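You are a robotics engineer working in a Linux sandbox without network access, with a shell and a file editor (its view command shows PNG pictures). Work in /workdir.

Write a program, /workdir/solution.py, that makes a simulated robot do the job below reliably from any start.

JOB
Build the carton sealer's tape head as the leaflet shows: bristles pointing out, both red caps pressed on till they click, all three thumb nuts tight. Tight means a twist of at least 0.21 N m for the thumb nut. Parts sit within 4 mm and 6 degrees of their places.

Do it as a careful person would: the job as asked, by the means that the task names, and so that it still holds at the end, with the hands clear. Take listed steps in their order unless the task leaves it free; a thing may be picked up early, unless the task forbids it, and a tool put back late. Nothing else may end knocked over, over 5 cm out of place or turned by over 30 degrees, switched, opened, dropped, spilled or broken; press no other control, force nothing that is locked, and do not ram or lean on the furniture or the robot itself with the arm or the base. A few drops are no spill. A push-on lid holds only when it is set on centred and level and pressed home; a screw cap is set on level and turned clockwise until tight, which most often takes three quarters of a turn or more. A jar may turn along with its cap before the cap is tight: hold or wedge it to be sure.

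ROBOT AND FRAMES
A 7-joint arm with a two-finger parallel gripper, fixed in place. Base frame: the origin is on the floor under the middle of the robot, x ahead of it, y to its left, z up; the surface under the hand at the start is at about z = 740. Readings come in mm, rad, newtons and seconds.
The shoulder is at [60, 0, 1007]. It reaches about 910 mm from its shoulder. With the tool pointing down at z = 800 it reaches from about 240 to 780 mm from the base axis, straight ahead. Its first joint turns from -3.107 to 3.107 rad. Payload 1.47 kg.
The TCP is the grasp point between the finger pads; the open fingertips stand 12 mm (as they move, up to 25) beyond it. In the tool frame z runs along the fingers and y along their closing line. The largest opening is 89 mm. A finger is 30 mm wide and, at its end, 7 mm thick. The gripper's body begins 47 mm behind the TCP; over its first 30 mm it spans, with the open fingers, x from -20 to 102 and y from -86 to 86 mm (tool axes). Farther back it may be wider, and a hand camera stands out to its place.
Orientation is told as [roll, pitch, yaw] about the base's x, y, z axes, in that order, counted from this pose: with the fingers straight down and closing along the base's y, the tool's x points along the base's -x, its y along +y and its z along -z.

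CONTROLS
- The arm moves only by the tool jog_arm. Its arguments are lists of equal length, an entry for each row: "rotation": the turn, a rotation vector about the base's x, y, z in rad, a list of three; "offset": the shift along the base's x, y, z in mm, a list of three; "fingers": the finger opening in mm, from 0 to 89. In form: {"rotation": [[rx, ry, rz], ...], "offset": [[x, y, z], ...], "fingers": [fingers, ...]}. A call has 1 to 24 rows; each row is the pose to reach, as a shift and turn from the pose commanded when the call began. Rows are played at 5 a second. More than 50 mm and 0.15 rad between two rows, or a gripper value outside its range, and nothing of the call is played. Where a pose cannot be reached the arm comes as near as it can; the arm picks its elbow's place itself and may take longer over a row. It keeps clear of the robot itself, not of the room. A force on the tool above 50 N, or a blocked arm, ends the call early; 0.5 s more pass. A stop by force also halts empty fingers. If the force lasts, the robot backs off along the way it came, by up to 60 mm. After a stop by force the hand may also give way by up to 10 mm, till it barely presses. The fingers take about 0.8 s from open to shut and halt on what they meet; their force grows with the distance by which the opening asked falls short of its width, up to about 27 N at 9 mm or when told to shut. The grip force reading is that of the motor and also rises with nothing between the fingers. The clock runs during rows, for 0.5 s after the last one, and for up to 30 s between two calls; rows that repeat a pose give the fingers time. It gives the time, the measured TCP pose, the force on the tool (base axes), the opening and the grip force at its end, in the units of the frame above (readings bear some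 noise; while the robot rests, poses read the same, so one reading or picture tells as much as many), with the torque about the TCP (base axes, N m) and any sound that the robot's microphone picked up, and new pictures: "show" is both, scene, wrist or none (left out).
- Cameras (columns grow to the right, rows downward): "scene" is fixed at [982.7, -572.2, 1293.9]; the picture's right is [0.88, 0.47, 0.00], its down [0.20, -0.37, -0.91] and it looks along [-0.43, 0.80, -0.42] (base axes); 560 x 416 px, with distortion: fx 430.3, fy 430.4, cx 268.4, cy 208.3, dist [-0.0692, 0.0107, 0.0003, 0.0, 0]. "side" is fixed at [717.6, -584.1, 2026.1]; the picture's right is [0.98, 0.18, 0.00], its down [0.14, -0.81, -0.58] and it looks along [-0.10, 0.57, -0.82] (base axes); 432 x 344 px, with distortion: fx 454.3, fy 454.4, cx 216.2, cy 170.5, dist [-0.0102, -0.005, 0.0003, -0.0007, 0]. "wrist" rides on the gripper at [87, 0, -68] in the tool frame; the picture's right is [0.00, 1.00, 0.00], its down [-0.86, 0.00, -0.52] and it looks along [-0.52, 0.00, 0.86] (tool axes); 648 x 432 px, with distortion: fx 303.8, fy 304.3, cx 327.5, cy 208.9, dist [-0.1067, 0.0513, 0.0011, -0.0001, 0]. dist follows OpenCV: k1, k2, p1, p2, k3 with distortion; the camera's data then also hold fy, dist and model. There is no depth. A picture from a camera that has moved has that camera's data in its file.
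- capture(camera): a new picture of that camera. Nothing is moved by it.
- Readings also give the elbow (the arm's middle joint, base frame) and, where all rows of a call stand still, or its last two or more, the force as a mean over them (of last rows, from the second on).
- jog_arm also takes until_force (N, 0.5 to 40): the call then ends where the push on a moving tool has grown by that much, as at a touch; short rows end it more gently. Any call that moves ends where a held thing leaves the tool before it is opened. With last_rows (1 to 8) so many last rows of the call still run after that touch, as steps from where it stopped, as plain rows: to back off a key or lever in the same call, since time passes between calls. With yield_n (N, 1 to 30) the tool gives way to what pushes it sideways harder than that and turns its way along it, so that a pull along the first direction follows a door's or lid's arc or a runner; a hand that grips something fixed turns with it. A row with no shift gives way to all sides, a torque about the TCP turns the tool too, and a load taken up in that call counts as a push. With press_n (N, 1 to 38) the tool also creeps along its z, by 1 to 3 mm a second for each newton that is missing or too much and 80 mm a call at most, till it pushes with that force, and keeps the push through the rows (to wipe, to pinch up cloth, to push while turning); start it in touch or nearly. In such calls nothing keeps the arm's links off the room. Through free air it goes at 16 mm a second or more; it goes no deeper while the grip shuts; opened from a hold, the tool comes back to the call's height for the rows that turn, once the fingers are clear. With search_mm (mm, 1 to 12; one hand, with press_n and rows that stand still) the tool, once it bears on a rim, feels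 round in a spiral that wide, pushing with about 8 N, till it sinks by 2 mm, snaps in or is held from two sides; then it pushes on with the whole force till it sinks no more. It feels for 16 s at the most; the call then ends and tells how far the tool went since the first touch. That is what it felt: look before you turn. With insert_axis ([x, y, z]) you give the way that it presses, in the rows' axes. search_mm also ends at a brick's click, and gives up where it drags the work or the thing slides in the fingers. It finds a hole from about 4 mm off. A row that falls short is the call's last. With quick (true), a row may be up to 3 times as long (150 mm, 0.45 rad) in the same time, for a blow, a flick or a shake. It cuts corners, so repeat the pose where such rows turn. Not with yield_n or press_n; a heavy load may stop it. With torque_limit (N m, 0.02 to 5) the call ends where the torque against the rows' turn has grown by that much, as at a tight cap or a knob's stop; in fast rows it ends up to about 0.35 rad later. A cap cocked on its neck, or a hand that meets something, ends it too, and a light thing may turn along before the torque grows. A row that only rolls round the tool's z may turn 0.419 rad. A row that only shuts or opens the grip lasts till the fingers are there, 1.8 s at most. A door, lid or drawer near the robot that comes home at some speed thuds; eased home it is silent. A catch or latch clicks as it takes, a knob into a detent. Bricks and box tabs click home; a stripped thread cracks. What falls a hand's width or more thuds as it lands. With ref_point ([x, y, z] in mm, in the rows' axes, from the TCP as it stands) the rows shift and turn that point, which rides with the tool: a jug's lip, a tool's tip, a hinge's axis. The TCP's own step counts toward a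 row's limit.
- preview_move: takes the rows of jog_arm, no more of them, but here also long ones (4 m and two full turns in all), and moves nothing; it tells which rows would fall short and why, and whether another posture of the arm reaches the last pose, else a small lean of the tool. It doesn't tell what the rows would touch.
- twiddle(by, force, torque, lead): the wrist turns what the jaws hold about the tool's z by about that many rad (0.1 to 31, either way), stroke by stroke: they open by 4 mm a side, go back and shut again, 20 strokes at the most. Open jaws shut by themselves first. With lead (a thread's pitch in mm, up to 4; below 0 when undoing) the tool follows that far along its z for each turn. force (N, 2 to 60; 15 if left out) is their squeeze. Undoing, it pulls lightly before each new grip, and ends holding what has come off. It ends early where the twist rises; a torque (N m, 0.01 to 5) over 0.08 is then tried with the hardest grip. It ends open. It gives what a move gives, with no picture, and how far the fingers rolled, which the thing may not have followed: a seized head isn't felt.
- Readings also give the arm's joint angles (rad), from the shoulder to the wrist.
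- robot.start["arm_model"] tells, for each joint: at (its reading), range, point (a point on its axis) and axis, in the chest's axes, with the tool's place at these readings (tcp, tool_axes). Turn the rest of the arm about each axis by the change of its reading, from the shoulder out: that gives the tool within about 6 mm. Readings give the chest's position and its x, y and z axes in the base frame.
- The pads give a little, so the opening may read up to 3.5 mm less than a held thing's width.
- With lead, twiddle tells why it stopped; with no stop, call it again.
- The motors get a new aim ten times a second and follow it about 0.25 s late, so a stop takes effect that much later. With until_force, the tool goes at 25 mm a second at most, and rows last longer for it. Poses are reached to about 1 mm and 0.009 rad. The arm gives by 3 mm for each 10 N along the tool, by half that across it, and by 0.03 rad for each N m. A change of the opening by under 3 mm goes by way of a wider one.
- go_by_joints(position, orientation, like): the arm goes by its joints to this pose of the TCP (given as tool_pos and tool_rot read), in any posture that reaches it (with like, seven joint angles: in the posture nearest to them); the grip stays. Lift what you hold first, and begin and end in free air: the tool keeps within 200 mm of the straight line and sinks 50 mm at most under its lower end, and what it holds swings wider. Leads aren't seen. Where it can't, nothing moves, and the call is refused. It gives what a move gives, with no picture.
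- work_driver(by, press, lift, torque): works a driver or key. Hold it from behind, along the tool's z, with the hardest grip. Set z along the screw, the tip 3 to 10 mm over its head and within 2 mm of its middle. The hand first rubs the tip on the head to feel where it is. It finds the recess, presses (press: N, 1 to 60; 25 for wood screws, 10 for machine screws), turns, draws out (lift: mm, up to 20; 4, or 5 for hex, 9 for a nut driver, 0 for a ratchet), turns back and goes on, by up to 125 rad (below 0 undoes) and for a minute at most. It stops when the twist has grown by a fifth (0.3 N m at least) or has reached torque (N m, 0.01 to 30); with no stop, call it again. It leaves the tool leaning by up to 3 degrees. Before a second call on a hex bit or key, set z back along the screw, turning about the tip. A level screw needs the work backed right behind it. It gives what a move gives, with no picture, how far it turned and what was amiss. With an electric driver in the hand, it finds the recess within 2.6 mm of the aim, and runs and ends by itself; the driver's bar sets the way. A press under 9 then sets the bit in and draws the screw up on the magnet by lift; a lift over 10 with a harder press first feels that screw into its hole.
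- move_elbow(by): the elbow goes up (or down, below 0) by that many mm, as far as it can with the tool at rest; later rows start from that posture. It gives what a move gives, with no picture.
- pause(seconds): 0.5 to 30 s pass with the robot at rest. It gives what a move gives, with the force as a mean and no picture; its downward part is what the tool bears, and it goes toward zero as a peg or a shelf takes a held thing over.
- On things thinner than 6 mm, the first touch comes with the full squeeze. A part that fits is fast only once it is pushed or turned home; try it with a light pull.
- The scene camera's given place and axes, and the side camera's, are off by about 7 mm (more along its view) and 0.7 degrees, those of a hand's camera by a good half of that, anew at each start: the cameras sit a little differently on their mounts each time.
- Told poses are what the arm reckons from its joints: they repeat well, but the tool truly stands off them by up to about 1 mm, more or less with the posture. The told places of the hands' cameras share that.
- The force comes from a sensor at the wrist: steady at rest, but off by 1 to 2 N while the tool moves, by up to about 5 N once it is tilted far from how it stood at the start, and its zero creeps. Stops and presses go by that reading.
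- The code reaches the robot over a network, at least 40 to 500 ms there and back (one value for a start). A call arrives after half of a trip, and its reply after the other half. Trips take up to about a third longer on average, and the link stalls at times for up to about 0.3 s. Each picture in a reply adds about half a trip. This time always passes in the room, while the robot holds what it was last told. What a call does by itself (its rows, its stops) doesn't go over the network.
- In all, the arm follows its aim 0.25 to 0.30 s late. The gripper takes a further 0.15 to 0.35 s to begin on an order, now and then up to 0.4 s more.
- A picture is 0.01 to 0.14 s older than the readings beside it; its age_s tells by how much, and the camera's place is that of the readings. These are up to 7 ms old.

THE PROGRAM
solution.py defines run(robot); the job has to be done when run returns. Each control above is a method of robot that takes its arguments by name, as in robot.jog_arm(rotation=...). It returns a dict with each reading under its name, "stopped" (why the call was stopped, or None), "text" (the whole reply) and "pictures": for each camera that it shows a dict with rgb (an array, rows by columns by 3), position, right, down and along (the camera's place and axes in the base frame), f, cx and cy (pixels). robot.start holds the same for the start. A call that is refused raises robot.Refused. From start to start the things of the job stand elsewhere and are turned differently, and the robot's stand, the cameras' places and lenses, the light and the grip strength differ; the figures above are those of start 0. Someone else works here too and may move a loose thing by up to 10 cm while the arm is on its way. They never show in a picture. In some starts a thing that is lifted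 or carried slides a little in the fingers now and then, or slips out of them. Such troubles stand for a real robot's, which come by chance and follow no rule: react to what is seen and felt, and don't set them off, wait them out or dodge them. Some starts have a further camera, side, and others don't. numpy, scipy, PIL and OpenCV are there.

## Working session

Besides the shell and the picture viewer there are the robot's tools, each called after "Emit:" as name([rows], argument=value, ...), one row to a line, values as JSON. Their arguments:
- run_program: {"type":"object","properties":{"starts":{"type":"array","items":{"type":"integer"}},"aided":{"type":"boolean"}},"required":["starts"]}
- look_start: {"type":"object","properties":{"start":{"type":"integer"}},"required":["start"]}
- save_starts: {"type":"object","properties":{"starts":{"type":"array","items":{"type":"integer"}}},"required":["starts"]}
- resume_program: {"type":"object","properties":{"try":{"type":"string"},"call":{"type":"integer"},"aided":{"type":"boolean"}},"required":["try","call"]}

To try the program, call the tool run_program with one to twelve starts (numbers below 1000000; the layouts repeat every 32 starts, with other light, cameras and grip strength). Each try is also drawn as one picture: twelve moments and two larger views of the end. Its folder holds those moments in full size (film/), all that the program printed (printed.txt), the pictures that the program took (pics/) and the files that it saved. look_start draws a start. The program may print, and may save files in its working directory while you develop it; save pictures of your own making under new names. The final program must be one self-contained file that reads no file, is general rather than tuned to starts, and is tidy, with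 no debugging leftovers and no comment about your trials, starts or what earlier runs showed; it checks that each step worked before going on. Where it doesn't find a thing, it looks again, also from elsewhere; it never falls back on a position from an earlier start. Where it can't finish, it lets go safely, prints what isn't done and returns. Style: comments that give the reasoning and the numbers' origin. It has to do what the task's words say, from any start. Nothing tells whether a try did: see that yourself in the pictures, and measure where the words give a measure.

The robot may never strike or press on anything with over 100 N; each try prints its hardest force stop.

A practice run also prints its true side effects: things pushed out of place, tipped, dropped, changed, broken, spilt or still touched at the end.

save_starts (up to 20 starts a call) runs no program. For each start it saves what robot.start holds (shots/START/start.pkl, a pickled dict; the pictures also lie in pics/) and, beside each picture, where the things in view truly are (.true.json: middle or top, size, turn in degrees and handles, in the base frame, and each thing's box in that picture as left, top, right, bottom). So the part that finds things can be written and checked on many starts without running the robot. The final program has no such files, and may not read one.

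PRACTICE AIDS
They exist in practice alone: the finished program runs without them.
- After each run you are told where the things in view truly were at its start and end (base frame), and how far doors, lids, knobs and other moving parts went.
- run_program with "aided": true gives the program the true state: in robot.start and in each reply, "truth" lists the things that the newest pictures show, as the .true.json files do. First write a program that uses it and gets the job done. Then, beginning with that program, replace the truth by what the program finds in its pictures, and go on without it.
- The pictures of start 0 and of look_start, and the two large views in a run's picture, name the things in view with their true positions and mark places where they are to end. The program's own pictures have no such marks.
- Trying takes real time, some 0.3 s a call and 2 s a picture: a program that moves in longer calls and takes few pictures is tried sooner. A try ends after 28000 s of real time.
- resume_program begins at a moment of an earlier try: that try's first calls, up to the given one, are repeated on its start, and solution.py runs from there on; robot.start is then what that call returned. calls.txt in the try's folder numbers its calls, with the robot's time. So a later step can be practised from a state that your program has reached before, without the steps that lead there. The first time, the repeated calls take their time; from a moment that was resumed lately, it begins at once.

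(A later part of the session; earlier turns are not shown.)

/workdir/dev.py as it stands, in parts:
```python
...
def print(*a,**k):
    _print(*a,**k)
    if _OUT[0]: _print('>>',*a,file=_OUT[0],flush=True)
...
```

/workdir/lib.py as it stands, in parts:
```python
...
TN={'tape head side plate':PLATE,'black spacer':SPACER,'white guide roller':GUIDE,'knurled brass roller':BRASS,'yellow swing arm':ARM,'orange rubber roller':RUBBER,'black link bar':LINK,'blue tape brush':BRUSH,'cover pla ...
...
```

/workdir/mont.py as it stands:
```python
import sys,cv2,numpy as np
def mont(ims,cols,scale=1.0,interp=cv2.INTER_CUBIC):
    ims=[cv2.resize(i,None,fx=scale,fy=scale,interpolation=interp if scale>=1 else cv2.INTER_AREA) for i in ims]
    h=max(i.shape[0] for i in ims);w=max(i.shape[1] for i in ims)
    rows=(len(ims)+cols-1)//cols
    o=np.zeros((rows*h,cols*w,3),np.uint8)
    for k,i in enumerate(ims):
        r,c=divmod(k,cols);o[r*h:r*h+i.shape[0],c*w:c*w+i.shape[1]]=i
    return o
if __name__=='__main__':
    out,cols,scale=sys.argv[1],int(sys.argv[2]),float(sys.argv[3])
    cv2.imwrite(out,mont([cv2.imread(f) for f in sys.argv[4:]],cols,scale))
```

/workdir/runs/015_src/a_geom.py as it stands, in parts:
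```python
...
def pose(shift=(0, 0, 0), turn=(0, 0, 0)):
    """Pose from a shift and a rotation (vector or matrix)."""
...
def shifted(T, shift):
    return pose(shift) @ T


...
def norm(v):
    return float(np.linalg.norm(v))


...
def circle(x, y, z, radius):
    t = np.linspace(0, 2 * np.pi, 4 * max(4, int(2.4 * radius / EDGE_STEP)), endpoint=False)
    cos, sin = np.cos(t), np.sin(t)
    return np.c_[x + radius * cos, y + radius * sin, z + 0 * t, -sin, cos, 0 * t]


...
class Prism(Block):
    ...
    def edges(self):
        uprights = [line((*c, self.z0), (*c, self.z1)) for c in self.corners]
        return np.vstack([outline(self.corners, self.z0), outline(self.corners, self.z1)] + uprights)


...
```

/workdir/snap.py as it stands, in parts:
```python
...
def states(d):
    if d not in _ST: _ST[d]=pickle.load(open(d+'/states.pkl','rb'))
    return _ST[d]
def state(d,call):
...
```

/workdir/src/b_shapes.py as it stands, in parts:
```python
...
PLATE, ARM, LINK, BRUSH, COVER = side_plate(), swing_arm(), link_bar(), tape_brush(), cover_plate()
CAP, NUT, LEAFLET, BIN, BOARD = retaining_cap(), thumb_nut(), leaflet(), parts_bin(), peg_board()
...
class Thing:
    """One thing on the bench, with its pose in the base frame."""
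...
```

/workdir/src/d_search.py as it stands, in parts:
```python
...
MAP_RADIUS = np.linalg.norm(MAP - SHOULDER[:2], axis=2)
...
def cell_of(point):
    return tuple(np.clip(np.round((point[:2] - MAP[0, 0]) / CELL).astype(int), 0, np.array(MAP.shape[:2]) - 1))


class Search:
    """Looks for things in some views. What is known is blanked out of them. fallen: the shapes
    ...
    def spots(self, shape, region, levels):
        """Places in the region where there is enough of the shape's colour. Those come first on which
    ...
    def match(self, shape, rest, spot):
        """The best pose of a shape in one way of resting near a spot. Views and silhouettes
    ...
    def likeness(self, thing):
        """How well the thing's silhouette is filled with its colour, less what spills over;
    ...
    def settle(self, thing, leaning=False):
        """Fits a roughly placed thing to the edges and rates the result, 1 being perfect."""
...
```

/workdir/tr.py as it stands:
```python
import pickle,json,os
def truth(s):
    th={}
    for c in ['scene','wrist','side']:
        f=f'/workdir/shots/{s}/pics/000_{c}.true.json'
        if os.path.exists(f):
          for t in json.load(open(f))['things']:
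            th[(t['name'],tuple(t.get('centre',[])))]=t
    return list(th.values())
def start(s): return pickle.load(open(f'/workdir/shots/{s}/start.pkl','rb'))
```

```bash
cd /workdir && sed -n 1560,1930p solution.py
```

```text
            if in_view and locate(thing, [view], scene.things, resting_doubt(thing)) < 0.5:
                scene.forget(thing)
            scene.update([view])
            thing, plan, for_seat = self.choose(seat)
            if norm((plan.pick - expected)[:3, 3]) < 15:
                break
        if plan.opening != hand.fingers or not alike(hand.T, plan.pick @ pose(-LAST_LOOK * Z), 5, 0.05):
            self.travel(within_reach(plan.pick @ pose(-LAST_LOOK * Z)), plan.opening)
        thing.tried.append(plan.pick)
        in_line = plan.pick @ pose(-40 * Z)
        arrived = hand.play(straight(hand.T, in_line, 5) + straight(in_line, plan.pick, 5), until_force=TOUCH + 2)
        if not arrived and not alike(hand.T, plan.pick, 2.5, 0.03):
            raise Trouble("the fingers met something on their way to it")
        hand.set_fingers(0)
        if not -3.5 < hand.opening - plan.hold.width < 2:
            raise Trouble(f"the fingers shut to {hand.opening:.0f} mm, not {plan.hold.width:.0f}")
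        # While it still rests at a known height, one picture gives its place in the fingers.
        thing.T = plan.upright
        locate(thing, [hand.look()], scene.things, (2, 2, 0.3, 0.006, 0.006, 0.05))
        self.load, self.held, self.plan = thing, inv(hand.T) @ thing.T, plan
        if not self.on_pin(thing, seat):
            hand.move(shifted(hand.T, LIFT * Z), 15)
            self.check_load()
        return for_seat

    def holding(self):
        if self.load is None or "left the tool" in self.hand.stopped:
            return False
        return self.hand.opening > self.plan.hold.width - 4  # the pads give by up to 3.5 mm

    def check_load(self):
        if not self.holding():
            raise Trouble("it slipped out of the fingers")

    def sight_load(self, view):
        """Finds the held part in a view. A picture tells its distance and lean less well than
        they are known from the bench, so these are only set free once it has slid."""
        thing, axes = self.load, view.hand[:3, :3]
        thing.T = before = view.hand @ self.held
        score = fit(thing, [view], self.scene.things, (0.2, 0.2, 0.2, 0.004, 0.004, 0.01), axes)
        if score > 0.7 and alike(before, thing.T, 0.45, 0.012):
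            if thing.shape.radius > 60:  # a long part shows its lean well, and sags
                self.held = inv(view.hand) @ thing.T
            return
        best = (score + 0.06, thing.T)  # more freedom always fits a little better
        bite = view.hand @ pose(apply(self.held, self.plan.hold.spot))
        # It can swing between the pads, and turn about a round hub or knob by which it is held.
        turns = [0.11 * step * Y for step in range(-7, 8)]
        turns += [0.05 * step * self.held[:3, 2] for step in range(-5, 6) if step and thing.shape in (ARM, COVER)]
        reaches = (20, 14) * (thing.shape is COVER) + (8, 6, 4, 3, 2, 2, 2)
        for turn in turns:
            thing.T = bite @ pose(turn=turn) @ inv(bite) @ before
            slide(thing, view, self.scene.things, 17, (axes[:, 0], axes[:, 2]), 0.007)
            score = fit(thing, [view], self.scene.things, (8, 0.5, 8, 0.02, 0.2, 0.05), axes, reaches)
            best = max(best, (score - 0.1 * norm(turn), thing.T), key=lambda pair: pair[0])
        score, thing.T = best
        if score < 0.5:
            self.hand.note(self.robot.pause(seconds=0.5), self.hand.T)
            self.check_load()
            raise Trouble("it cannot be made out in the fingers")
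        self.held = inv(view.hand) @ thing.T

    def let_go(self):
        hand = self.hand
        self.load.T, self.load = hand.T @ self.held, None
        if not hand.fingers:
            hand.set_fingers(self.plan.hold.width + LET_GO)
        hand.move(hand.T @ pose(-50 * Z), 25)

    def set_down(self):
        thing, goal = self.load, self.plan.goal
        if goal is None:
            self.sight_load(self.hand.look())
            goal = self.parking_place()
        self.travel(shifted(goal, 25 * Z) @ inv(self.held))
        held = self.held
        self.sight_load(self.hand.look())
        if not alike(held, self.held, 2, 0.04):
            goal = best_goal(thing.shape, self.plan.hold, self.held, [goal], self.scene.obstacles(but=thing))[1]
        if goal is None:
            raise Trouble("it has slid too far in the fingers")
        self.lower_to_bench(goal)

    def lower_to_bench(self, goal):
        self.hand.move(shifted(goal, 8 * Z) @ inv(self.held), 10)
        self.hand.move(shifted(goal, -0.5 * Z) @ inv(self.held), 1.5, until_force=TOUCH)
        self.check_load()
        thing = self.load
        self.let_go()
        thing.T = shifted(thing.T, -height_of(thing) * Z)

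    # ---- Fitting a part

    def move_head(self, T):
        """The side plate is at T, and all that is mounted has gone along."""
        change = T @ inv(self.plate.T)
        for thing in self.scene.things:
            if thing.mounted:
                thing.T = change @ thing.T

    def sight_head(self, view):
        """Finds the head in the same picture as the held part, so that the arm's errors cancel."""
        others = [thing for thing in self.scene.things if thing is not self.plate]
        if len(view.visible_edges(self.plate, others)[0]) < 30:  # the cover plate can hide it
            return
        for span in (0, 25):
            seen = Thing(PLATE, self.plate.T)
            slide(seen, view, others, span)
            score = fit(seen, [view], others, (3, 3, 0.5, 0.002, 0.002, 0.1), reaches=(10, 6, 4, 2.5, 2, 2))
            if score > 0.6:
                break
        else:
            raise Trouble("the side plate is not where it was")
        self.move_head(seen.T)
        if not any(cover.mounted for cover in self.scene.all(COVER)):
            for arm, place in zip(self.arms, ARM_PLACES):
                # An arm has 0.7 mm of play on its pivot and 0.06 rad on its stop pin.
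                seen = Thing(ARM, pose((self.plate.T @ place)[:3, 3], arm.T[:3, :3]))
                others = [thing for thing in self.scene.things if thing is not arm]
                score = fit(seen, [view], others, (0.4, 0.4, 0.1, 0.004, 0.004, 0.03), reaches=(8, 5, 3, 2, 2))
                if score > 0.6:
                    arm.T = seen.T

    def aim(self, seat, above):
        """The tool's pose that has the held part so far above its seat."""
        goal = min(self.goals(seat), key=lambda T: norm(twist_between(T @ inv(self.held), self.hand.T)[3:]))
        return shifted(goal, above * Z) @ inv(self.held)

    def height_above(self, seat):
        return (self.hand.T @ self.held)[2, 3] - self.goals(seat)[0][2, 3]

    def line_up(self, seat):
        """Brings the part 4 mm above its pin, till a picture shows no point of it 0.9 mm off."""
        hand = self.hand
        for _ in range(4):
            view = hand.look()
            self.sight_load(view)
            self.sight_head(view)
            aim, home = self.aim(seat, seat.entry + 4), self.aim(seat, drop_of(seat.shape))
            if not alike(self.held, self.plan.held, 2, 0.04) and (
                    strain(aim, 0) == np.inf or np.pi - lean(aim) > self.most_tilt(seat) + 0.02
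                    or clearance(home, self.plan.hold.width + LET_GO, self.scene.obstacles(but=self.load)) < 0):
                raise Trouble("it has slid too far in the fingers")
            error = apply(aim @ self.held, seat.shape.hull) - apply(hand.T @ self.held, seat.shape.hull)
            if np.linalg.norm(error * [1, 1, 0.3], axis=1).max() < 0.9 + seat.shape.radius / 300:
                return
            hand.move(aim, 15)
            self.check_load()

    def thread_on(self, seat):
        """Gets the part's bore over the end of its pin, which shows by a slow descent that meets nothing."""
        hand = self.hand
        for probe in PROBES:
            self.line_up(seat)
            aside = (hand.T[:3, :2] @ probe) * [1, 1, 0]
            above, inside = (shifted(self.aim(seat, seat.entry + height), aside) for height in (3, -5))
            entered = hand.play([above] + straight(above, inside, 1.5), until_force=TOUCH)
            self.check_load()
            if entered or self.height_above(seat) < seat.entry - 3.5:
                return
            hand.move(shifted(above, Z))
        raise Trouble("it does not go onto its pin")

    def lower(self, seat, beyond, force):
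        """Goes on down until it pushes with the force, or is so far beyond the seat."""
        depth = self.height_above(seat) + beyond
        self.hand.move(shifted(self.hand.T, -depth * Z), 5 if depth > 20 else 2, until_force=force)

    def slide_home(self, seat):
        """Lowers the part to its seat. A stud has a shoulder below its thread, 13 mm down. A bore
        that comes to stand on that is tried a little to each side."""
        hand, entered = self.hand, self.hand.T
        for probe in PROBES[2:6] + [None]:
            self.lower(seat, -drop_of(seat.shape) or 1.5, TOUCH + 2)
            if not probe or seat.shape not in (SPACER, COVER) or not 11 < seat.entry - self.height_above(seat) < 16:
                return
            hand.move(shifted(entered, np.r_[0.8 * entered[:2, :2] @ probe, hand.T[2, 3] + 2 - entered[2, 3]]))

    def press_cap(self, seat):
        """Presses harder and harder, and returns whether the cap has clicked."""
        for force in (8, 18, 30, None):
            if "snap" in self.hand.sounds or "click" in self.hand.sounds:
                return True
            if force:
                self.lower(seat, 0.3 * force, force)  # the arm gives by 3 mm for each 10 N
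        return False

    def twist_held(self):
        """Grips the nut and rolls on in small steps. Returns the most twist that it stood up to."""
        hand, twist = self.hand, 0.0
        idle, opening = hand.reply["wrist_torque"][2], hand.fingers
        hand.set_fingers(0)
        for _ in range(6):
            hand.play([hand.T @ pose(turn=turn * Z) for turn in (0.02, 0.04)])
            twist = max(twist, hand.reply["wrist_torque"][2] - idle)
            if twist > NEEDED_TWIST + 0.03:
                break
        hand.set_fingers(opening)
        return twist

    def screw_down(self, seat):
        """Runs the nut down, and returns whether it then stands up to the twist."""
        hand, height, stops = self.hand, self.height_above(seat), 0
        for _ in range(6):  # a call makes two or three turns, and the nut needs six
            hand.note(self.robot.twiddle(by=31, lead=NUT_PITCH, torque=NUT_TWIST))
            hand.fingers = self.plan.hold.width + 8
            height = max(0.0, height - NUT_PITCH * hand.reply.get("fingers rolled", 0.0) / (2 * np.pi))
            down, stops = hand.stopped or not height, stops + ("torque asked" in hand.stopped)
            hand.move(self.aim(seat, height), 3)  # the strokes leave the tool a mm or two off
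            # The fingers can ride over the knurl at a twist below that which the strokes have reached.
            if down and (twist := max(self.twist_held(), NUT_TWIST * (stops > 1))) > NEEDED_TWIST + 0.01:
                print(f"thumb nut: stands up to {twist:.2f} N m")
                return True
        return False

    def seated(self, thing, seat):
        return same_pose(seat.shape, thing.T, self.goals(seat)[0], 2.5, 0.07)  # inside the job's 4 mm and 6 degrees

    def check_seated(self, thing, seat, felt):
        """Looks whether the part sits on its seat, from a second side if need be. Where the hand
        has felt it arrive, fewer of its edges need to show."""
        hand, scene = self.hand, self.scene
        for _ in range(2):
            view = hand.look()
            self.sight_head(view)
            thing.T = self.goals(seat)[0]
            score = locate(thing, [view], scene.things, (1, 1, 1, 0.01, 0.01, 0.05))
            if score > (0.55 if felt else 0.7) and self.seated(thing, seat):
                return
            *place, roll = polar(hand.T)
            self.travel(within_reach(shifted(unpolar(*place, roll - np.copysign(1.2, roll)), 30 * Z)))
        self.lose(thing)
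        self.sight_on_pin(seat, [view])
        raise Trouble("it is not on its seat")

    def sight_on_pin(self, seat, views):
        """Looks for a missing part at any height on its pin, where its colour may not set it apart."""
        goal = self.goals(seat)[0]
        guesses = [Thing(seat.shape, shifted(goal, height * Z)) for height in np.arange(0, seat.entry + 4, 4)]
        scores = [locate(guess, views, self.scene.things, (1, 1, 3, 0.05, 0.05, 0.2)) for guess in guesses]
        best = guesses[np.argmax(scores)]
        if max(scores) > 0.7 and Search(views).likeness(best) > 0.25:  # it rates 0.5 amid its own colour
            self.scene.things.append(best)

    def fit_on(self, seat):
        thing = self.load
        started = self.on_pin(thing, seat)
        if not started:
            self.hand.sounds = ""
            aside = pose(-45 * Y * (seat.shape is COVER))  # so that the first picture shows the head beside it
            self.travel(within_reach(shifted(self.plan.goal @ aside, (seat.entry + HOVER) * Z) @ inv(self.held), 2))
            self.thread_on(seat)
        if seat.shape is CAP:
            fast = self.press_cap(seat)
        else:
            self.slide_home(seat)
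            fast = seat.shape is not NUT or self.screw_down(seat)
        # A part that binds on the way down is only askew in the fingers: let go, it slides home.
        # The link bar's far end cannot be felt, as the bar just tips in the fingers.
        felt = self.height_above(seat) < 4 and seat.shape is not LINK
        self.let_go()
        self.check_seated(thing, seat, felt)
        if not fast and seat.shape is CAP and started:
            print("red cap: pressed again and seen on its seat, though no click was heard")
        elif not fast:
            raise Trouble("it has not clicked" if seat.shape is CAP else "it has not come tight")
        return thing

    # ---- When something goes wrong

    def lose(self, thing):
        self.scene.forget(thing)
        self.scene.fallen.add(thing.shape)
        self.scene.last_seen[thing.shape] = self.hand.T[:3, 3]

    def free_hand(self):
        """Stands what the fingers hold on the bench, and draws back."""
        hand, thing = self.hand, self.load
        if self.holding() and not hand.fingers:
            goal = self.parking_place()
            try:
                self.travel(shifted(goal, 30 * Z) @ inv(self.held))
                self.lower_to_bench(goal)
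                return
            except Trouble:
                if self.holding():
                    hand.move(shifted(hand.T, (BENCH - hand.T[2, 3]) * Z), 5, until_force=TOUCH + 2)
        if self.load:
            self.lose(thing)
            self.load = None
        if not hand.fingers:
            hand.set_fingers(min(hand.opening + LET_GO + 2, OPEN))
        hand.move(within_reach(hand.T @ pose(-50 * Z)), 25)

    def look_again(self, seat, everywhere):
        """Looks afresh round the place of the trouble, and over the whole bench if a part is still
        missing. One that is nowhere to be found standing may have been knocked over."""
        scene, shape, here = self.scene, seat.shape, self.hand.T[:3, 3]
        needed = [other.shape for other in SEATS if other.shape is shape]
        views = self.views_round(scene.last_seen.get(shape, here) if scene.missing(needed) else here, next(self.asides))
        self.find_head(views)
        scene.update(views)
        if scene.missing(needed):
            self.sight_on_pin(seat, views)
        if everywhere or scene.missing(needed):
            views += self.views_of_bench(next(self.asides))
            self.find_head(views)
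            scene.update(views)
        if scene.missing(needed) and shape not in scene.fallen:
            scene.fallen.add(shape)
            scene.update(views)

    def find_head(self, views):
        """Follows the head if it has been moved."""
        search = Search(views, [thing for thing in self.scene.things if not thing.mounted])
        if search.settle(Thing(PLATE, self.plate.T)) < BARELY_FOUND:
            for plate in search.find([PLATE], np.linalg.norm(MAP - self.plate.T[:2, 3], axis=2) < 200, 0.08):
                self.move_head(plate.T)

    def fill(self, seat):
        """Brings a part to the seat, with up to seven setbacks, and returns it."""
        setbacks, stale = 0, False
        for _ in range(18):
            try:
                if stale:
                    self.look_again(seat, setbacks % 3 == 0)
                    stale = False
                for thing in self.scene.loose(seat.shape):  # one that slipped out on its pin may have slid home
                    if seat.shape not in FASTENERS and self.seated(thing, seat):
                        return thing
                if self.take(seat):
                    return self.fit_on(seat)
                self.set_down()
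            except (Trouble, self.robot.Refused) as trouble:
                print(f"{seat.shape.name}: {trouble}")
                self.free_hand()
                setbacks, stale = setbacks + 1, True
                if setbacks > 7:
                    break
        raise Trouble(f"the {seat.shape.name} could not be fitted")

    def mount(self, seat):
        thing = self.fill(seat)
        thing.mounted = True
        if seat.shape is ARM:
            self.arms.append(thing)

    def stand_clear(self):
        """Leaves the hand empty, open and well above the bench."""
        if self.load or not self.hand.fingers:
            self.free_hand()
        self.hand.move(within_reach(shifted(self.hand.T, 50 * Z)))
        self.travel(within_reach(shifted(self.hand.T, max(0, SAFE_HEIGHT - self.hand.T[2, 3]) * Z), 40), OPEN)


def run(robot):
    job, to_do = Job(robot), list(SEATS)
    try:
        job.take_stock()
        while to_do:
            job.mount(to_do[0])
            del to_do[0]
        print("The tape head is built: each part was seen on its seat, the caps are pressed on, the nuts are tight.")
    except (Trouble, robot.Refused) as trouble:
        print(f"Stopped, as {trouble}. Not fitted: {', '.join(seat.shape.name for seat in to_do)}.")
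    try:
        job.stand_clear()
    except (Trouble, robot.Refused) as trouble:
        print(f"The hand could not draw back all the way: {trouble}")
```

```bash
cd /workdir && cat t_stock.py; ls runs | tr '\n' ' '; df -h /workdir | tail -1
```

```text
"""t_stock.py rundir... : take_stock on the recorded pictures"""
from snap import *
for d in sys.argv[1:]:
    ks=sorted(states(d));j,V=state(d,ks[0]);L=V.L;j.scene=Scene();cam=j.hand.camera;cam.error=pose();it=iter(ks);t0=time.time();lib._OUT[0]=open('/dev/null','w');used=[]
    def told(k): o=[l[2] for l in L[:k+1] if isinstance(l[2],dict) and 'tool_pos' in l[2]][-1];return pose(o['tool_pos'],Rotation.from_euler('xyz',o['tool_rot']).as_matrix()@TOOL_DOWN)
    j.hand.mounts=[inv(told(0))@V[0].told];cam.learn_mount(j.hand.mounts)
    def vf(poses):
        out=[]
        for _ in poses: k=next(it);used.append(k);out.append(V[k]);j.hand.mounts.append(inv(told(k))@out[-1].told)
        return out
    j.views_from=vf;j.untwist=lambda T:None
    try: j.take_stock()
    except Exception as e: print(d,repr(e));continue
    tr=truth(int(d.split('start')[1])%32);th=[t for t in j.scene.things if t is not j.plate]
    err=[(round(min([norm(t.middle-u['centre']) for u in tr if TN[u['name']] is t.shape]),1),t.shape.name[:6]) for t in th if t.shape in TN.values()]
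    print(d[5:],len(used),f'{time.time()-t0:.0f}s','mount',cam.mount[:3,3],'missing',[s.name for s in j.scene.missing(sum(INVENTORY,[]))],'low',sorted((round(float(t.rating),2),t.shape.name[:6]) for t in th if t.shape not in FIXTURES)[:2],'err',sorted(err)[-2:],flush=True)
003_start2 004_start2 005_start2 006_start2 007_start0 007_start1 007_start13 007_start16 007_start17 007_start4 007_start5 007_start8 008_start3 008_start4 009_start14 009_start2 009_start3 009_start4 010_start1 010_start14 010_start2 010_start3 010_start4 010_start5 011_src 011_start0 011_start1 011_start12 011_start13 011_start14 011_start16 011_start19 011_start23 011_start26 011_start30 011_start4 011_start5 012_start3 013_src 013_start10 013_start11 013_start15 013_start6 013_start7 013_start9 014_src 014_start40 014_start49 014_start50 014_start52 014_start53 014_start54 014_start56 014_start57 014_start59 014_start60 014_start61 014_start63 015_src 015_start57 015_start59 015_start64 015_start65 015_start66 015_start67 015_start68 015_start69 015_start76 015_start78 015_start87 015_start90 /dev/vda        252G  4.6G   77G   6% /
```

```bash
cd /workdir && cat dev.py; cat snap.py; cat lg.sh
```

```text
# ---- development harness
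import pickle as _pk, time as _tm, traceback as _tb
def show(*a):
    def f(x):
        if isinstance(x,(float,np.floating)): return f'{x:.2f}'
        if isinstance(x,np.ndarray):
            return '['+' '.join([f'{v:.1f}' if abs(v)>0 else '0' for v in x[:3]]+[f'{1e3*v:.0f}' for v in x[3:]])+']'
        return str(x)
    _print(f'{_N[0]:3d}',*map(f,a),file=_OUT[0],flush=True)
import builtins as _b
_print=_b.print;_OUT=[None]
def print(*a,**k):
    _print(*a,**k)
    if _OUT[0]: _print('>>',*a,file=_OUT[0],flush=True)
_N=[0]
class _Log:
    def __init__(s,r): s._r=r; s.start=r.start; s.Refused=r.Refused; s.L=[('start',{},s.strip(r.start))]
    def strip(s,o): return {k:({c:{a:b for a,b in p.items() if a!='rgb'} for c,p in v.items()} if k=='pictures' else v) for k,v in o.items()}
    def __getattr__(s,n):
        def call(**k):
            _N[0]+=1
            try: o=getattr(s._r,n)(**k)
            except s._r.Refused as e:
                s.L.append((n,k,str(e)));show('REFUSED',n,e);raise
            s.L.append((n,k,s.strip(o)))
            for key in o:
                if 'sound' in key or 'heard' in key: show('SOUND',key,o[key])
            return o
        return call
def dump(j):
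    S=j.scene;ix=lambda t:S.things.index(t) if t in S.things else None
    return dict(things=[(t.shape.name,t.T.copy(),t.mounted) for t in S.things],fallen=[s.name for s in S.fallen],maps=np.packbits([S.top,S.mat,S.wood]),
        plate=ix(j.plate),arms=[ix(a) for a in j.arms],load=ix(j.load),held=j.held,plan=j.plan and (tuple(j.plan.hold),j.plan.upright,j.plan.pick,j.plan.put,j.plan.goal,j.plan.opening),cam=dict(j.hand.camera.__dict__),T=j.hand.T,opening=j.hand.opening)
_J=[];_ST={}
if not hasattr(Job,'_dev'):
    Job._dev=True;_oi=Job.__init__;_ol=Hand.look
    def _init(s,r): _oi(s,r);_J.append(s)
    def _look(s): v=_ol(s);_ST[_N[0]]=dump(_J[-1]);return v
    Job.__init__=_init;Hand.look=_look
_run=run
def run(robot):
    r=_Log(robot);_OUT[0]=open('log.txt','w')
    try: _run(r)
    except Exception: print(_tb.format_exc()[-700:])
    print('calls',len(r.L),'time',[l[2]['time'] for l in r.L if isinstance(l[2],dict) and 'time' in l[2]][-1],'cpu',round(_tm.process_time()))
    _pk.dump(r.L,open('log.pkl','wb'));_pk.dump(_ST,open('states.pkl','wb'))
"""SRC=runs/NNN_src snap.py rundir [lastcall]: replays and stores the job's state before each picture in rundir/states.pkl
   state(rundir, call) -> (job, {call: view}) with the current src"""
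from replay import *
import lib,copy
SH={s.name:s for g in INVENTORY for s in g}
def dump(j):
    S=j.scene;ix=lambda t:S.things.index(t) if t in S.things else None
    return dict(things=[(t.shape.name,t.T.copy(),t.mounted) for t in S.things],fallen=[s.name for s in S.fallen],maps=np.packbits([S.top,S.mat,S.wood]),
        plate=ix(j.plate),arms=[ix(a) for a in j.arms],load=ix(j.load),held=j.held,plan=j.plan and (tuple(j.plan.hold),j.plan.upright,j.plan.pick,j.plan.put,j.plan.goal,j.plan.opening),cam=dict(j.hand.camera.__dict__),T=j.hand.T,opening=j.hand.opening)
class Views:
    def __init__(s,d,cam):
        import pv;s.F=pv.files(d);s.L=pickle.load(open(d+'/log.pkl','rb'));s.cam=cam
    def __getitem__(s,c):
        op=[l[2]['opening'] for l in s.L[:c+1] if isinstance(l[2],dict) and 'opening' in l[2]][-1]
        return View(dict(s.L[c][2]['pictures']['wrist'],rgb=cv2.imread(s.F[c])[:,:,::-1].copy()),op,s.cam)
_ST={}
def states(d):
    if d not in _ST: _ST[d]=pickle.load(open(d+'/states.pkl','rb'))
    return _ST[d]
def state(d,call):
    st=states(d)[call]
    class R: start=dict(tool_pos=[500,0,1000],tool_rot=[0,0,3.14],opening=st['opening'],ft_force=[0,0,0],stopped=None);start['joint angles']=[0]*7;start['pictures']=dict(wrist=pic('/workdir/start0/pics/000_wrist.png'))
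    j=Job(R);S=j.scene
    for n,T,m in st['things']: S.things.append(Thing(SH[n],T));S.things[-1].mounted=m
    S.fallen={SH[n] for n in st['fallen']};S.top,S.mat,S.wood=np.unpackbits(st['maps'])[:3*S.top.size].reshape(3,*S.top.shape)>0
    g=lambda i:None if i is None else S.things[i]
    j.plate,j.arms,j.load,j.held=g(st['plate']),[g(i) for i in st['arms']],g(st['load']),st['held']
    p=st['plan'];j.plan=p and Plan(Hold(*p[0]),p[1],p[2],p[5]);p and setattr(j.plan,'goal',p[4]);j.hand.camera.__dict__.update(st['cam'] if 'error' in st['cam'] else dict(st['cam'],mount=MOUNT,error=inv(MOUNT)@st['cam']['mount']));j.hand.T=st['T']
    return j,Views(d,j.hand.camera)
if __name__=='__main__':
    d=sys.argv[1];f=Fake(d,stop=int(sys.argv[2])+1 if len(sys.argv)>2 else None);J=[];O={}
    old=lib.Job.__init__
    def init(s,r): old(s,r);J.append(s)
    lib.Job.__init__=init;ol=lib.Hand.look
    def look(s): v=ol(s);O[f.i]=dump(J[0]);return v
    lib.Hand.look=look;lib._OUT[0]=open('/dev/null','w')
    try: lib._run(f)
    except Exception as e: print(d,'end',repr(e))
    pickle.dump(O,open(d+'/states.pkl','wb'))
#!/bin/bash
# lg.sh run from to [exclude-regex]
awk -v a=$2 -v b=$3 '{ if ($1+0>0) n=$1+0; if (n>=a && n<=b) print }' /workdir/runs/$1/log.txt | grep -v -E "${4:-   arm|zzzz}" | cut -c1-150
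```

```bash
cd /workdir && export OMP_NUM_THREADS=1 OPENBLAS_NUM_THREADS=1 && cat lib.py; (python3 t_stock.py runs/014_start* > /tmp/s14.txt 2>&1 &) ; timeout 560 python3 t_stock.py runs/015_start* > /tmp/s15.txt 2>&1; cut -c1-220 /tmp/s14.txt /tmp/s15.txt
```

```text
import glob,json,pickle,sys,time,os
for _f in sorted(glob.glob('/workdir/'+os.environ.get('SRC','src')+'/[a-y]_*.py')): exec(compile(open(_f).read(),_f,'exec'))
from mont import mont
from tr import truth
np.set_printoptions(precision=2,suppress=True,linewidth=170)
def pic(f):
    p=json.load(open(f.replace('.png','.json')));p['rgb']=cv2.imread(f)[:,:,::-1].copy();return p
PAL=np.array([(128,0,128),(60,110,60),(220,220,220),(0,0,0),(0,220,255),(0,120,255),(0,0,200),(255,80,0),(90,140,180)],'u1')
def overlay(v,things,s=1):
    im=cv2.resize(np.clip(v.rgb,0,255).astype('u1')[:,:,::-1],None,fx=s,fy=s,interpolation=cv2.INTER_CUBIC).copy()
    for t in things:
        for p in v.visible_edges(t,things)[1]: cv2.circle(im,tuple(((p+.5)*s).astype(int)),0,(255,0,255),1+(s>2))
    return im
TN={'tape head side plate':PLATE,'black spacer':SPACER,'white guide roller':GUIDE,'knurled brass roller':BRASS,'yellow swing arm':ARM,'orange rubber roller':RUBBER,'black link bar':LINK,'blue tape brush':BRUSH,'cover plate':COVER,'red retaining cap':CAP}
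def overlay2(v,t,things,s=4,pad=25,gain=1.5):
    P,px,n=v.visible_edges(t,things);off,sl=v.find_edges(px,n,2) if len(px) else ([],[])
    q=v.project(apply(t.T,t.shape.hull));lo=np.maximum(q.min(0)-pad,0).astype(int);hi=(q.max(0)+pad).astype(int)
    im=cv2.resize(np.clip(v.rgb[lo[1]:hi[1],lo[0]:hi[0]]*gain,0,255).astype('u1')[:,:,::-1],None,fx=s,fy=s,interpolation=cv2.INTER_CUBIC).copy()
    for p,o,k in zip(px,off,sl): cv2.circle(im,tuple(((p-lo+.5)*s).astype(int)),1,(0,255,0) if k>3 and abs(o)<1 else (0,0,255) if k>3 else (0,255,255),-1)
    return im

MOUNT = pose((87, 0, -68), unit(np.array([[0, 1, 0], [-0.856, 0, -0.517], [-0.517, 0, 0.856]])).T)
014_start40 13 89s mount [ 86.61   0.17 -67.81] missing ['link bar'] low [(0.84, 'tape b'), (0.87, 'black ')] err [(1.8, 'swing '), (2.2, 'cover ')]
014_start49 13 97s mount [ 86.51   0.15 -67.67] missing [] low [(0.67, 'link b'), (0.81, 'black ')] err [(2.5, 'cover '), (2.7, 'link b')]
014_start50 13 93s mount [ 86.47  -0.21 -67.64] missing [] low [(0.74, 'tape b'), (0.75, 'link b')] err [(1.5, 'swing '), (1.8, 'cover ')]
014_start52 13 92s mount [ 86.47   0.01 -67.87] missing [] low [(0.84, 'black '), (0.84, 'black ')] err [(1.1, 'tape b'), (2.2, 'cover ')]
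014_start53 13 107s mount [ 86.67  -0.24 -67.48] missing [] low [(0.81, 'tape b'), (0.82, 'link b')] err [(1.8, 'swing '), (2.6, 'cover ')]
015_start57 13 94s mount [ 83.35  -0.06 -62.45] missing [] low [(0.85, 'black '), (0.85, 'link b')] err [(1.5, 'white '), (2.3, 'cover ')]
015_start59 13 94s mount [ 86.62   0.09 -67.86] missing [] low [(0.76, 'link b'), (0.85, 'black ')] err [(1.7, 'tape b'), (2.1, 'cover ')]
015_start64 13 94s mount [ 86.28   0.01 -67.72] missing [] low [(0.72, 'link b'), (0.75, 'black ')] err [(1.7, 'cover '), (1.7, 'red ca')]
015_start65 13 83s mount [ 86.58   0.22 -67.8 ] missing [] low [(0.69, 'black '), (0.79, 'black ')] err [(1.4, 'swing '), (1.9, 'cover ')]
015_start66 13 97s mount [ 86.85  -0.07 -67.98] missing [] low [(0.8, 'orange'), (0.81, 'black ')] err [(1.1, 'swing '), (1.7, 'cover ')]
015_start67 13 90s mount [ 86.59  -0.03 -67.92] missing [] low [(0.81, 'tape b'), (0.86, 'link b')] err [(1.9, 'white '), (2.2, 'cover ')]
```

```bash
cd /workdir && pkill -f t_stock.py; export OMP_NUM_THREADS=1 OPENBLAS_NUM_THREADS=1
cat > t_link.py <<'E'
"""t_link.py rundir... : ratings of link candidates at the survey for several thinnings"""
from snap import *
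lib._OUT[0]=open('/dev/null','w')
bar=LINK.solids[0];lw=np.abs(bar.edges()[:,3])>.5
def setthin(n): LINK.edges=np.vstack([bar.edges()[~lw],bar.edges()[lw][::n]]+[circle(x,0,z,3.5) for x in (-73,73) for z in (0,6.8)])
for d in sys.argv[1:]:
    ks=sorted(states(d));j,V=state(d,ks[13]);views=[V[k] for k in ks[:13]]
    tr=[u for u in truth(int(d.split('start')[1])%32) if TN[u['name']] is LINK][0]
    known=[t for t in j.scene.things if t.shape in (LEAFLET,BIN,PLATE,COVER,BOARD,ARM,BRUSH)]
    S=Search(views,known);inner=ndimage.binary_erosion(j.scene.top,iterations=2)&(MAP_RADIUS<1000)
    c=[]
    for level in LINK.levels:
        for spot in S.spots(LINK,inner,[level]):
            t=Thing(LINK,S.match(LINK,shifted(pose(),level*Z),spot))
            if t.T is not None and inner[cell_of(t.middle)] and S.likeness(t)>.35: c.append(t.T)
    out=d[5:]
    for n in (1,2,4):
        setthin(n);r=[]
        for T in c:
            t=Thing(LINK,T);s=S.settle(t);r.append((round(float(s),2),round(float(S.likeness(t)),2),round(norm(t.middle-tr['centre']),1)))
        r=[x for x in r if x[0]==x[0]];r.sort(reverse=True)
        out+=f' | {n}: {r[:1]} ph {[x[0] for x in r if x[2]>30][:1]}'
    print(out,flush=True)
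E
(python3 t_link.py runs/014_start* > /tmp/s14.txt 2>&1 &) ; timeout 570 python3 t_link.py runs/015_start76 runs/015_start{5,6,8,9}* runs/015_start78 > /tmp/s15.txt 2>&1; cut -c1-220 /tmp/s14.txt /tmp/s15.txt
```

```text
014_start40 | 1: [(0.84, 0.76, 0.8)] ph [] | 2: [(0.77, 0.75, 0.8)] ph [] | 4: [(0.62, 0.68, 0.9)] ph []
014_start49 | 1: [(0.84, 0.81, 1.5)] ph [] | 2: [(0.69, 0.77, 6.8)] ph [] | 4: [(0.66, 0.74, 2.9)] ph []
014_start50 | 1: [(0.79, 0.69, 1.4)] ph [] | 2: [(0.77, 0.69, 1.4)] ph [] | 4: [(0.75, 0.69, 1.3)] ph []
014_start52 | 1: [(0.85, 0.74, 0.8)] ph [] | 2: [(0.85, 0.74, 0.8)] ph [] | 4: [(0.85, 0.74, 0.8)] ph []
014_start53 | 1: [(0.82, 0.73, 0.8)] ph [0.65] | 2: [(0.82, 0.73, 0.8)] ph [0.69] | 4: [(0.82, 0.73, 0.8)] ph [0.69]
014_start54 | 1: [(0.88, 0.79, 1.8)] ph [] | 2: [(0.87, 0.79, 1.7)] ph [] | 4: [(0.84, 0.79, 1.6)] ph []
014_start56 | 1: [(0.86, 0.81, 1.0)] ph [] | 2: [(0.84, 0.81, 1.0)] ph [] | 4: [(0.78, 0.8, 1.0)] ph []
014_start57 | 1: [] ph [] | 2: [] ph [] | 4: [] ph []
014_start59 | 1: [(0.83, 0.79, 1.4)] ph [0.65] | 2: [(0.82, 0.79, 1.4)] ph [0.6] | 4: [(0.77, 0.79, 1.4)] ph [0.53]
014_start60 | 1: [(0.84, 0.77, 1.1)] ph [] | 2: [(0.83, 0.77, 1.1)] ph [] | 4: [(0.82, 0.77, 1.1)] ph []
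014_start61 | 1: [(0.86, 0.83, 1.9)] ph [0.64] | 2: [(0.85, 0.83, 1.9)] ph [0.59] | 4: [(0.83, 0.83, 1.8)] ph [0.66]
014_start63 | 1: [(0.88, 0.78, 0.6)] ph [] | 2: [(0.87, 0.78, 0.6)] ph [] | 4: [(0.87, 0.78, 0.6)] ph []
015_start76 | 1: [(0.88, 0.84, 1.0)] ph [0.66] | 2: [(0.79, 0.84, 1.1)] ph [0.63] | 4: [(0.68, 0.74, 2.6)] ph [0.63]
015_start57 | 1: [(0.86, 0.79, 1.0)] ph [0.42] | 2: [(0.86, 0.79, 0.9)] ph [0.43] | 4: [(0.85, 0.79, 1.0)] ph [0.42]
015_start59 | 1: [(0.83, 0.78, 1.3)] ph [0.67] | 2: [(0.81, 0.78, 1.3)] ph [0.61] | 4: [(0.76, 0.78, 1.4)] ph [0.52]
015_start64 | 1: [(0.81, 0.81, 0.6)] ph [0.55] | 2: [(0.81, 0.81, 0.5)] ph [0.55] | 4: [(0.72, 0.8, 0.7)] ph [0.58]
015_start65 | 1: [(0.84, 0.78, 0.4)] ph [] | 2: [(0.83, 0.78, 0.4)] ph [] | 4: [(0.82, 0.78, 0.4)] ph []
015_start66 | 1: [(0.84, 0.74, 0.5)] ph [0.49] | 2: [(0.84, 0.74, 0.5)] ph [0.34] | 4: [(0.83, 0.74, 0.5)] ph [0.33]
015_start67 | 1: [(0.87, 0.8, 1.7)] ph [0.5] | 2: [(0.86, 0.8, 1.7)] ph [0.5] | 4: [(0.86, 0.8, 1.7)] ph [0.5]
015_start68 | 1: [(0.86, 0.83, 1.6)] ph [0.62] | 2: [(0.86, 0.83, 1.4)] ph [0.62] | 4: [(0.86, 0.83, 1.4)] ph [0.62]
015_start69 | 1: [(0.8, 0.78, 1.4)] ph [] | 2: [(0.79, 0.78, 1.4)] ph [] | 4: [(0.79, 0.78, 1.4)] ph [0.32]
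015_start87 | 1: [(0.87, 0.84, 1.8)] ph [0.39] | 2: [(0.87, 0.84, 1.8)] ph [0.4] | 4: [(0.88, 0.84, 1.9)] ph [0.39]
015_start90 | 1: [(0.87, 0.78, 0.8)] ph [] | 2: [(0.86, 0.78, 0.8)] ph [] | 4: [(0.86, 0.77, 0.8)] ph []
015_start78 | 1: [(0.77, 0.62, 0.9)] ph [0.5] | 2: [(0.76, 0.62, 0.9)] ph [0.5] | 4: [(0.75, 0.62, 0.9)] ph [0.51]
```

```bash
cd /workdir; cat t_edges.py; cat t_onpin.py; grep -n -i "link" runs/015_start76/log.txt | head -30; grep -n "DEV" src/*.py | cut -c1-220
```

```text
"""t_edges.py word rundirs: refits logged events of one shape with the present model; also from displaced poses"""
from snap import *
import collections,snap
R=collections.defaultdict(list)
for d in sys.argv[2:]:
    snap._ST.clear()
    if d.endswith('014_start57'): continue
    for l in open(d+'/log.txt'):
        w=l.split()
        if w[1]=='plan': n=w[2]
        if w[1]=='==': si=(si+1 if int(w[0])>45 and 'si' in dir() and not(w[2]=='swing' and si>1) else 0)
        if w[1] in('seated','gripped','held') and n==sys.argv[1]:
            c=int(w[0]);j,V=state(d,c);v=V[c];S=j.scene
            if w[1]=='held': t=j.load;t.T=v.hand@j.held;a=((0.2,0.2,0.2,.004,.004,.01),v.hand[:3,:3])
            else:
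                t=min(S.loose(SEATS[si].shape),key=lambda t:norm(t.middle-v.hand[:3,3]))
                if w[1]=='seated': t.T=j.goals(SEATS[si])[0]
                a=((1,1,1,.01,.01,.05) if w[1]=='seated' else (2,2,.3,.006,.006,.05),)
            T=t.T;s=(fit if w[1]=="held" else locate)(t,[v],S.things,*a);tw=twist_between(T,t.T);T=t.T;wrong=[]
            for D in ([pose(k*X) for k in(-11,-7,7,11)]+[pose(10*Z)] if t.shape is LINK else [pose(turn=k*Z) for k in (-.2,-.1,.1,.2)]+[pose(11*Z)]):
                t.T=T@D;s2=fit(t,[v],S.things,*a)
                if not alike(T,t.T,2.5,.05): wrong.append(s2)
            R[w[1]].append((s,float(w[3 if w[1]=='seated' else 2]),max(wrong,default=0),norm(tw[:3]),norm(tw[3:])*1e3,d[7]+'_'+d.split('start')[1]+':'+w[0]))
for k,v in R.items():
    A=np.array([r[:5] for r in v]);print(k,len(v),'median new/old/wrong/mm/mrad',np.median(A,0),'max',A.max(0)[2:]);print('   low',[(round(float(r[0]),2),round(float(r[2]),2),r[5]) for r in sorted(v)[:7]])
from snap import *
import re
lib._OUT[0]=None
for d in sys.argv[1:]:
    log=open(d+'/log.txt').read();ks=sorted(states(d))
    for m in re.finditer(r'(\d+) TROUBLE.*\n>>.*left the tool',log):
        c=int(m.group(1));cs=[k for k in ks if k>c][:3]
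        if len(cs)<3: continue
        j,V=state(d,cs[-1]);seat=SEATS[log[:m.start()].count(' == ')-1];n=len(j.scene.things);print(d[5:],c,seat.shape.name,end='',flush=True)
        j.sight_on_pin(seat,[V[k] for k in cs])
        if len(j.scene.things)>n: print('   FOUND',(j.scene.things[-1].T-j.goals(seat)[0])[:3,3],j.on_pin(j.scene.things[-1],seat))
7: 34   found: [('link ba', 350, 262, 759, 0.0, 0.79)]
45: 64 == link bar 165
47: 66 plan link b 0 True [0.9 391.8 781.5 0 0 1463] [0.6 689.8 781.7 0 -0 226] 33.80 3.67 3.22
src/d_search.py:236:                thing.rating = rating  #DEV
src/d_search.py:240:        self.rated = rated  #DEV
src/e_scene.py:43:                    show("  gone:", thing.shape.name, thing.middle.round(), round(likeness, 2))  #DEV
src/e_scene.py:58:                show("  found:", [(t.shape.name[:7], *t.middle.round().astype(int).tolist(), round(lean(t.T), 2), round(float(t.rating), 2)) for t in found])  #DEV
src/f_hand.py:83:        self.force = np.array(reply["ft_force"])  #DEV
src/g_plan.py:57:    put = property(lambda self: self.pick if self.goal is None else self.goal @ inv(self.held))  #DEV
src/h_job.py:200:                plan.kind = kind  #DEV
src/h_job.py:227:            before = thing.T  #DEV
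src/h_job.py:232:            show("close look", thing in scene.things, twist_between(before, thing.T))  #DEV
src/h_job.py:236:        show("plan", thing.shape.name[:6], plan.kind, for_seat, polar(plan.pick), polar(plan.put), plan.opening, clearance(plan.pick, plan.opening, self.scene.obstacles(thing)), clearance(shifted(plan.pu
src/h_job.py:245:        show("shut", hand.opening, plan.hold.width, hand.reply["finger_force"], hand.force)  #DEV
src/h_job.py:250:        score = (  #DEV
src/h_job.py:252:        )  #DEV
src/h_job.py:253:        show("gripped", score, twist_between(plan.upright, thing.T))  #DEV
src/h_job.py:275:        show("  held", score, twist_between(self.held, inv(view.hand) @ thing.T))  #DEV
src/h_job.py:292:        show("  SLID", score, twist_between(self.held, inv(view.hand) @ thing.T))  #DEV
src/h_job.py:323:        show("set down", twist_between(goal, self.hand.T @ self.held), self.hand.stopped[:40])  #DEV
src/h_job.py:347:            show("  plate", score, twist_between(self.plate.T, seen.T))  #DEV
src/h_job.py:359:                show("  arm", score, twist_between(arm.T, seen.T))  #DEV
src/h_job.py:383:            show(" error", twist_between(hand.T @ self.held, aim @ self.held))  #DEV
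src/h_job.py:399:            show("entry", entered, self.height_above(seat) - seat.entry, hand.force)  #DEV
src/h_job.py:409:        show("down", self.height_above(seat), self.hand.force, self.hand.stopped[:40])  #DEV
src/h_job.py:449:            show("twiddle", twist_between(self.aim(seat, 0), hand.T), hand.reply.get("fingers rolled"), hand.stopped)  #DEV
src/h_job.py:471:            show("seated", felt, score, twist_between(self.goals(seat)[0], thing.T))  #DEV
src/h_job.py:485:        show("  on pin?", np.round(scores, 2).tolist())  #DEV
src/h_job.py:580:                show("TROUBLE", polar(self.hand.T), self.hand.reply["time"])  #DEV
src/z_run.py:8:            show("==", to_do[0].shape.name, round(job.hand.reply["time"]))  #DEV
```

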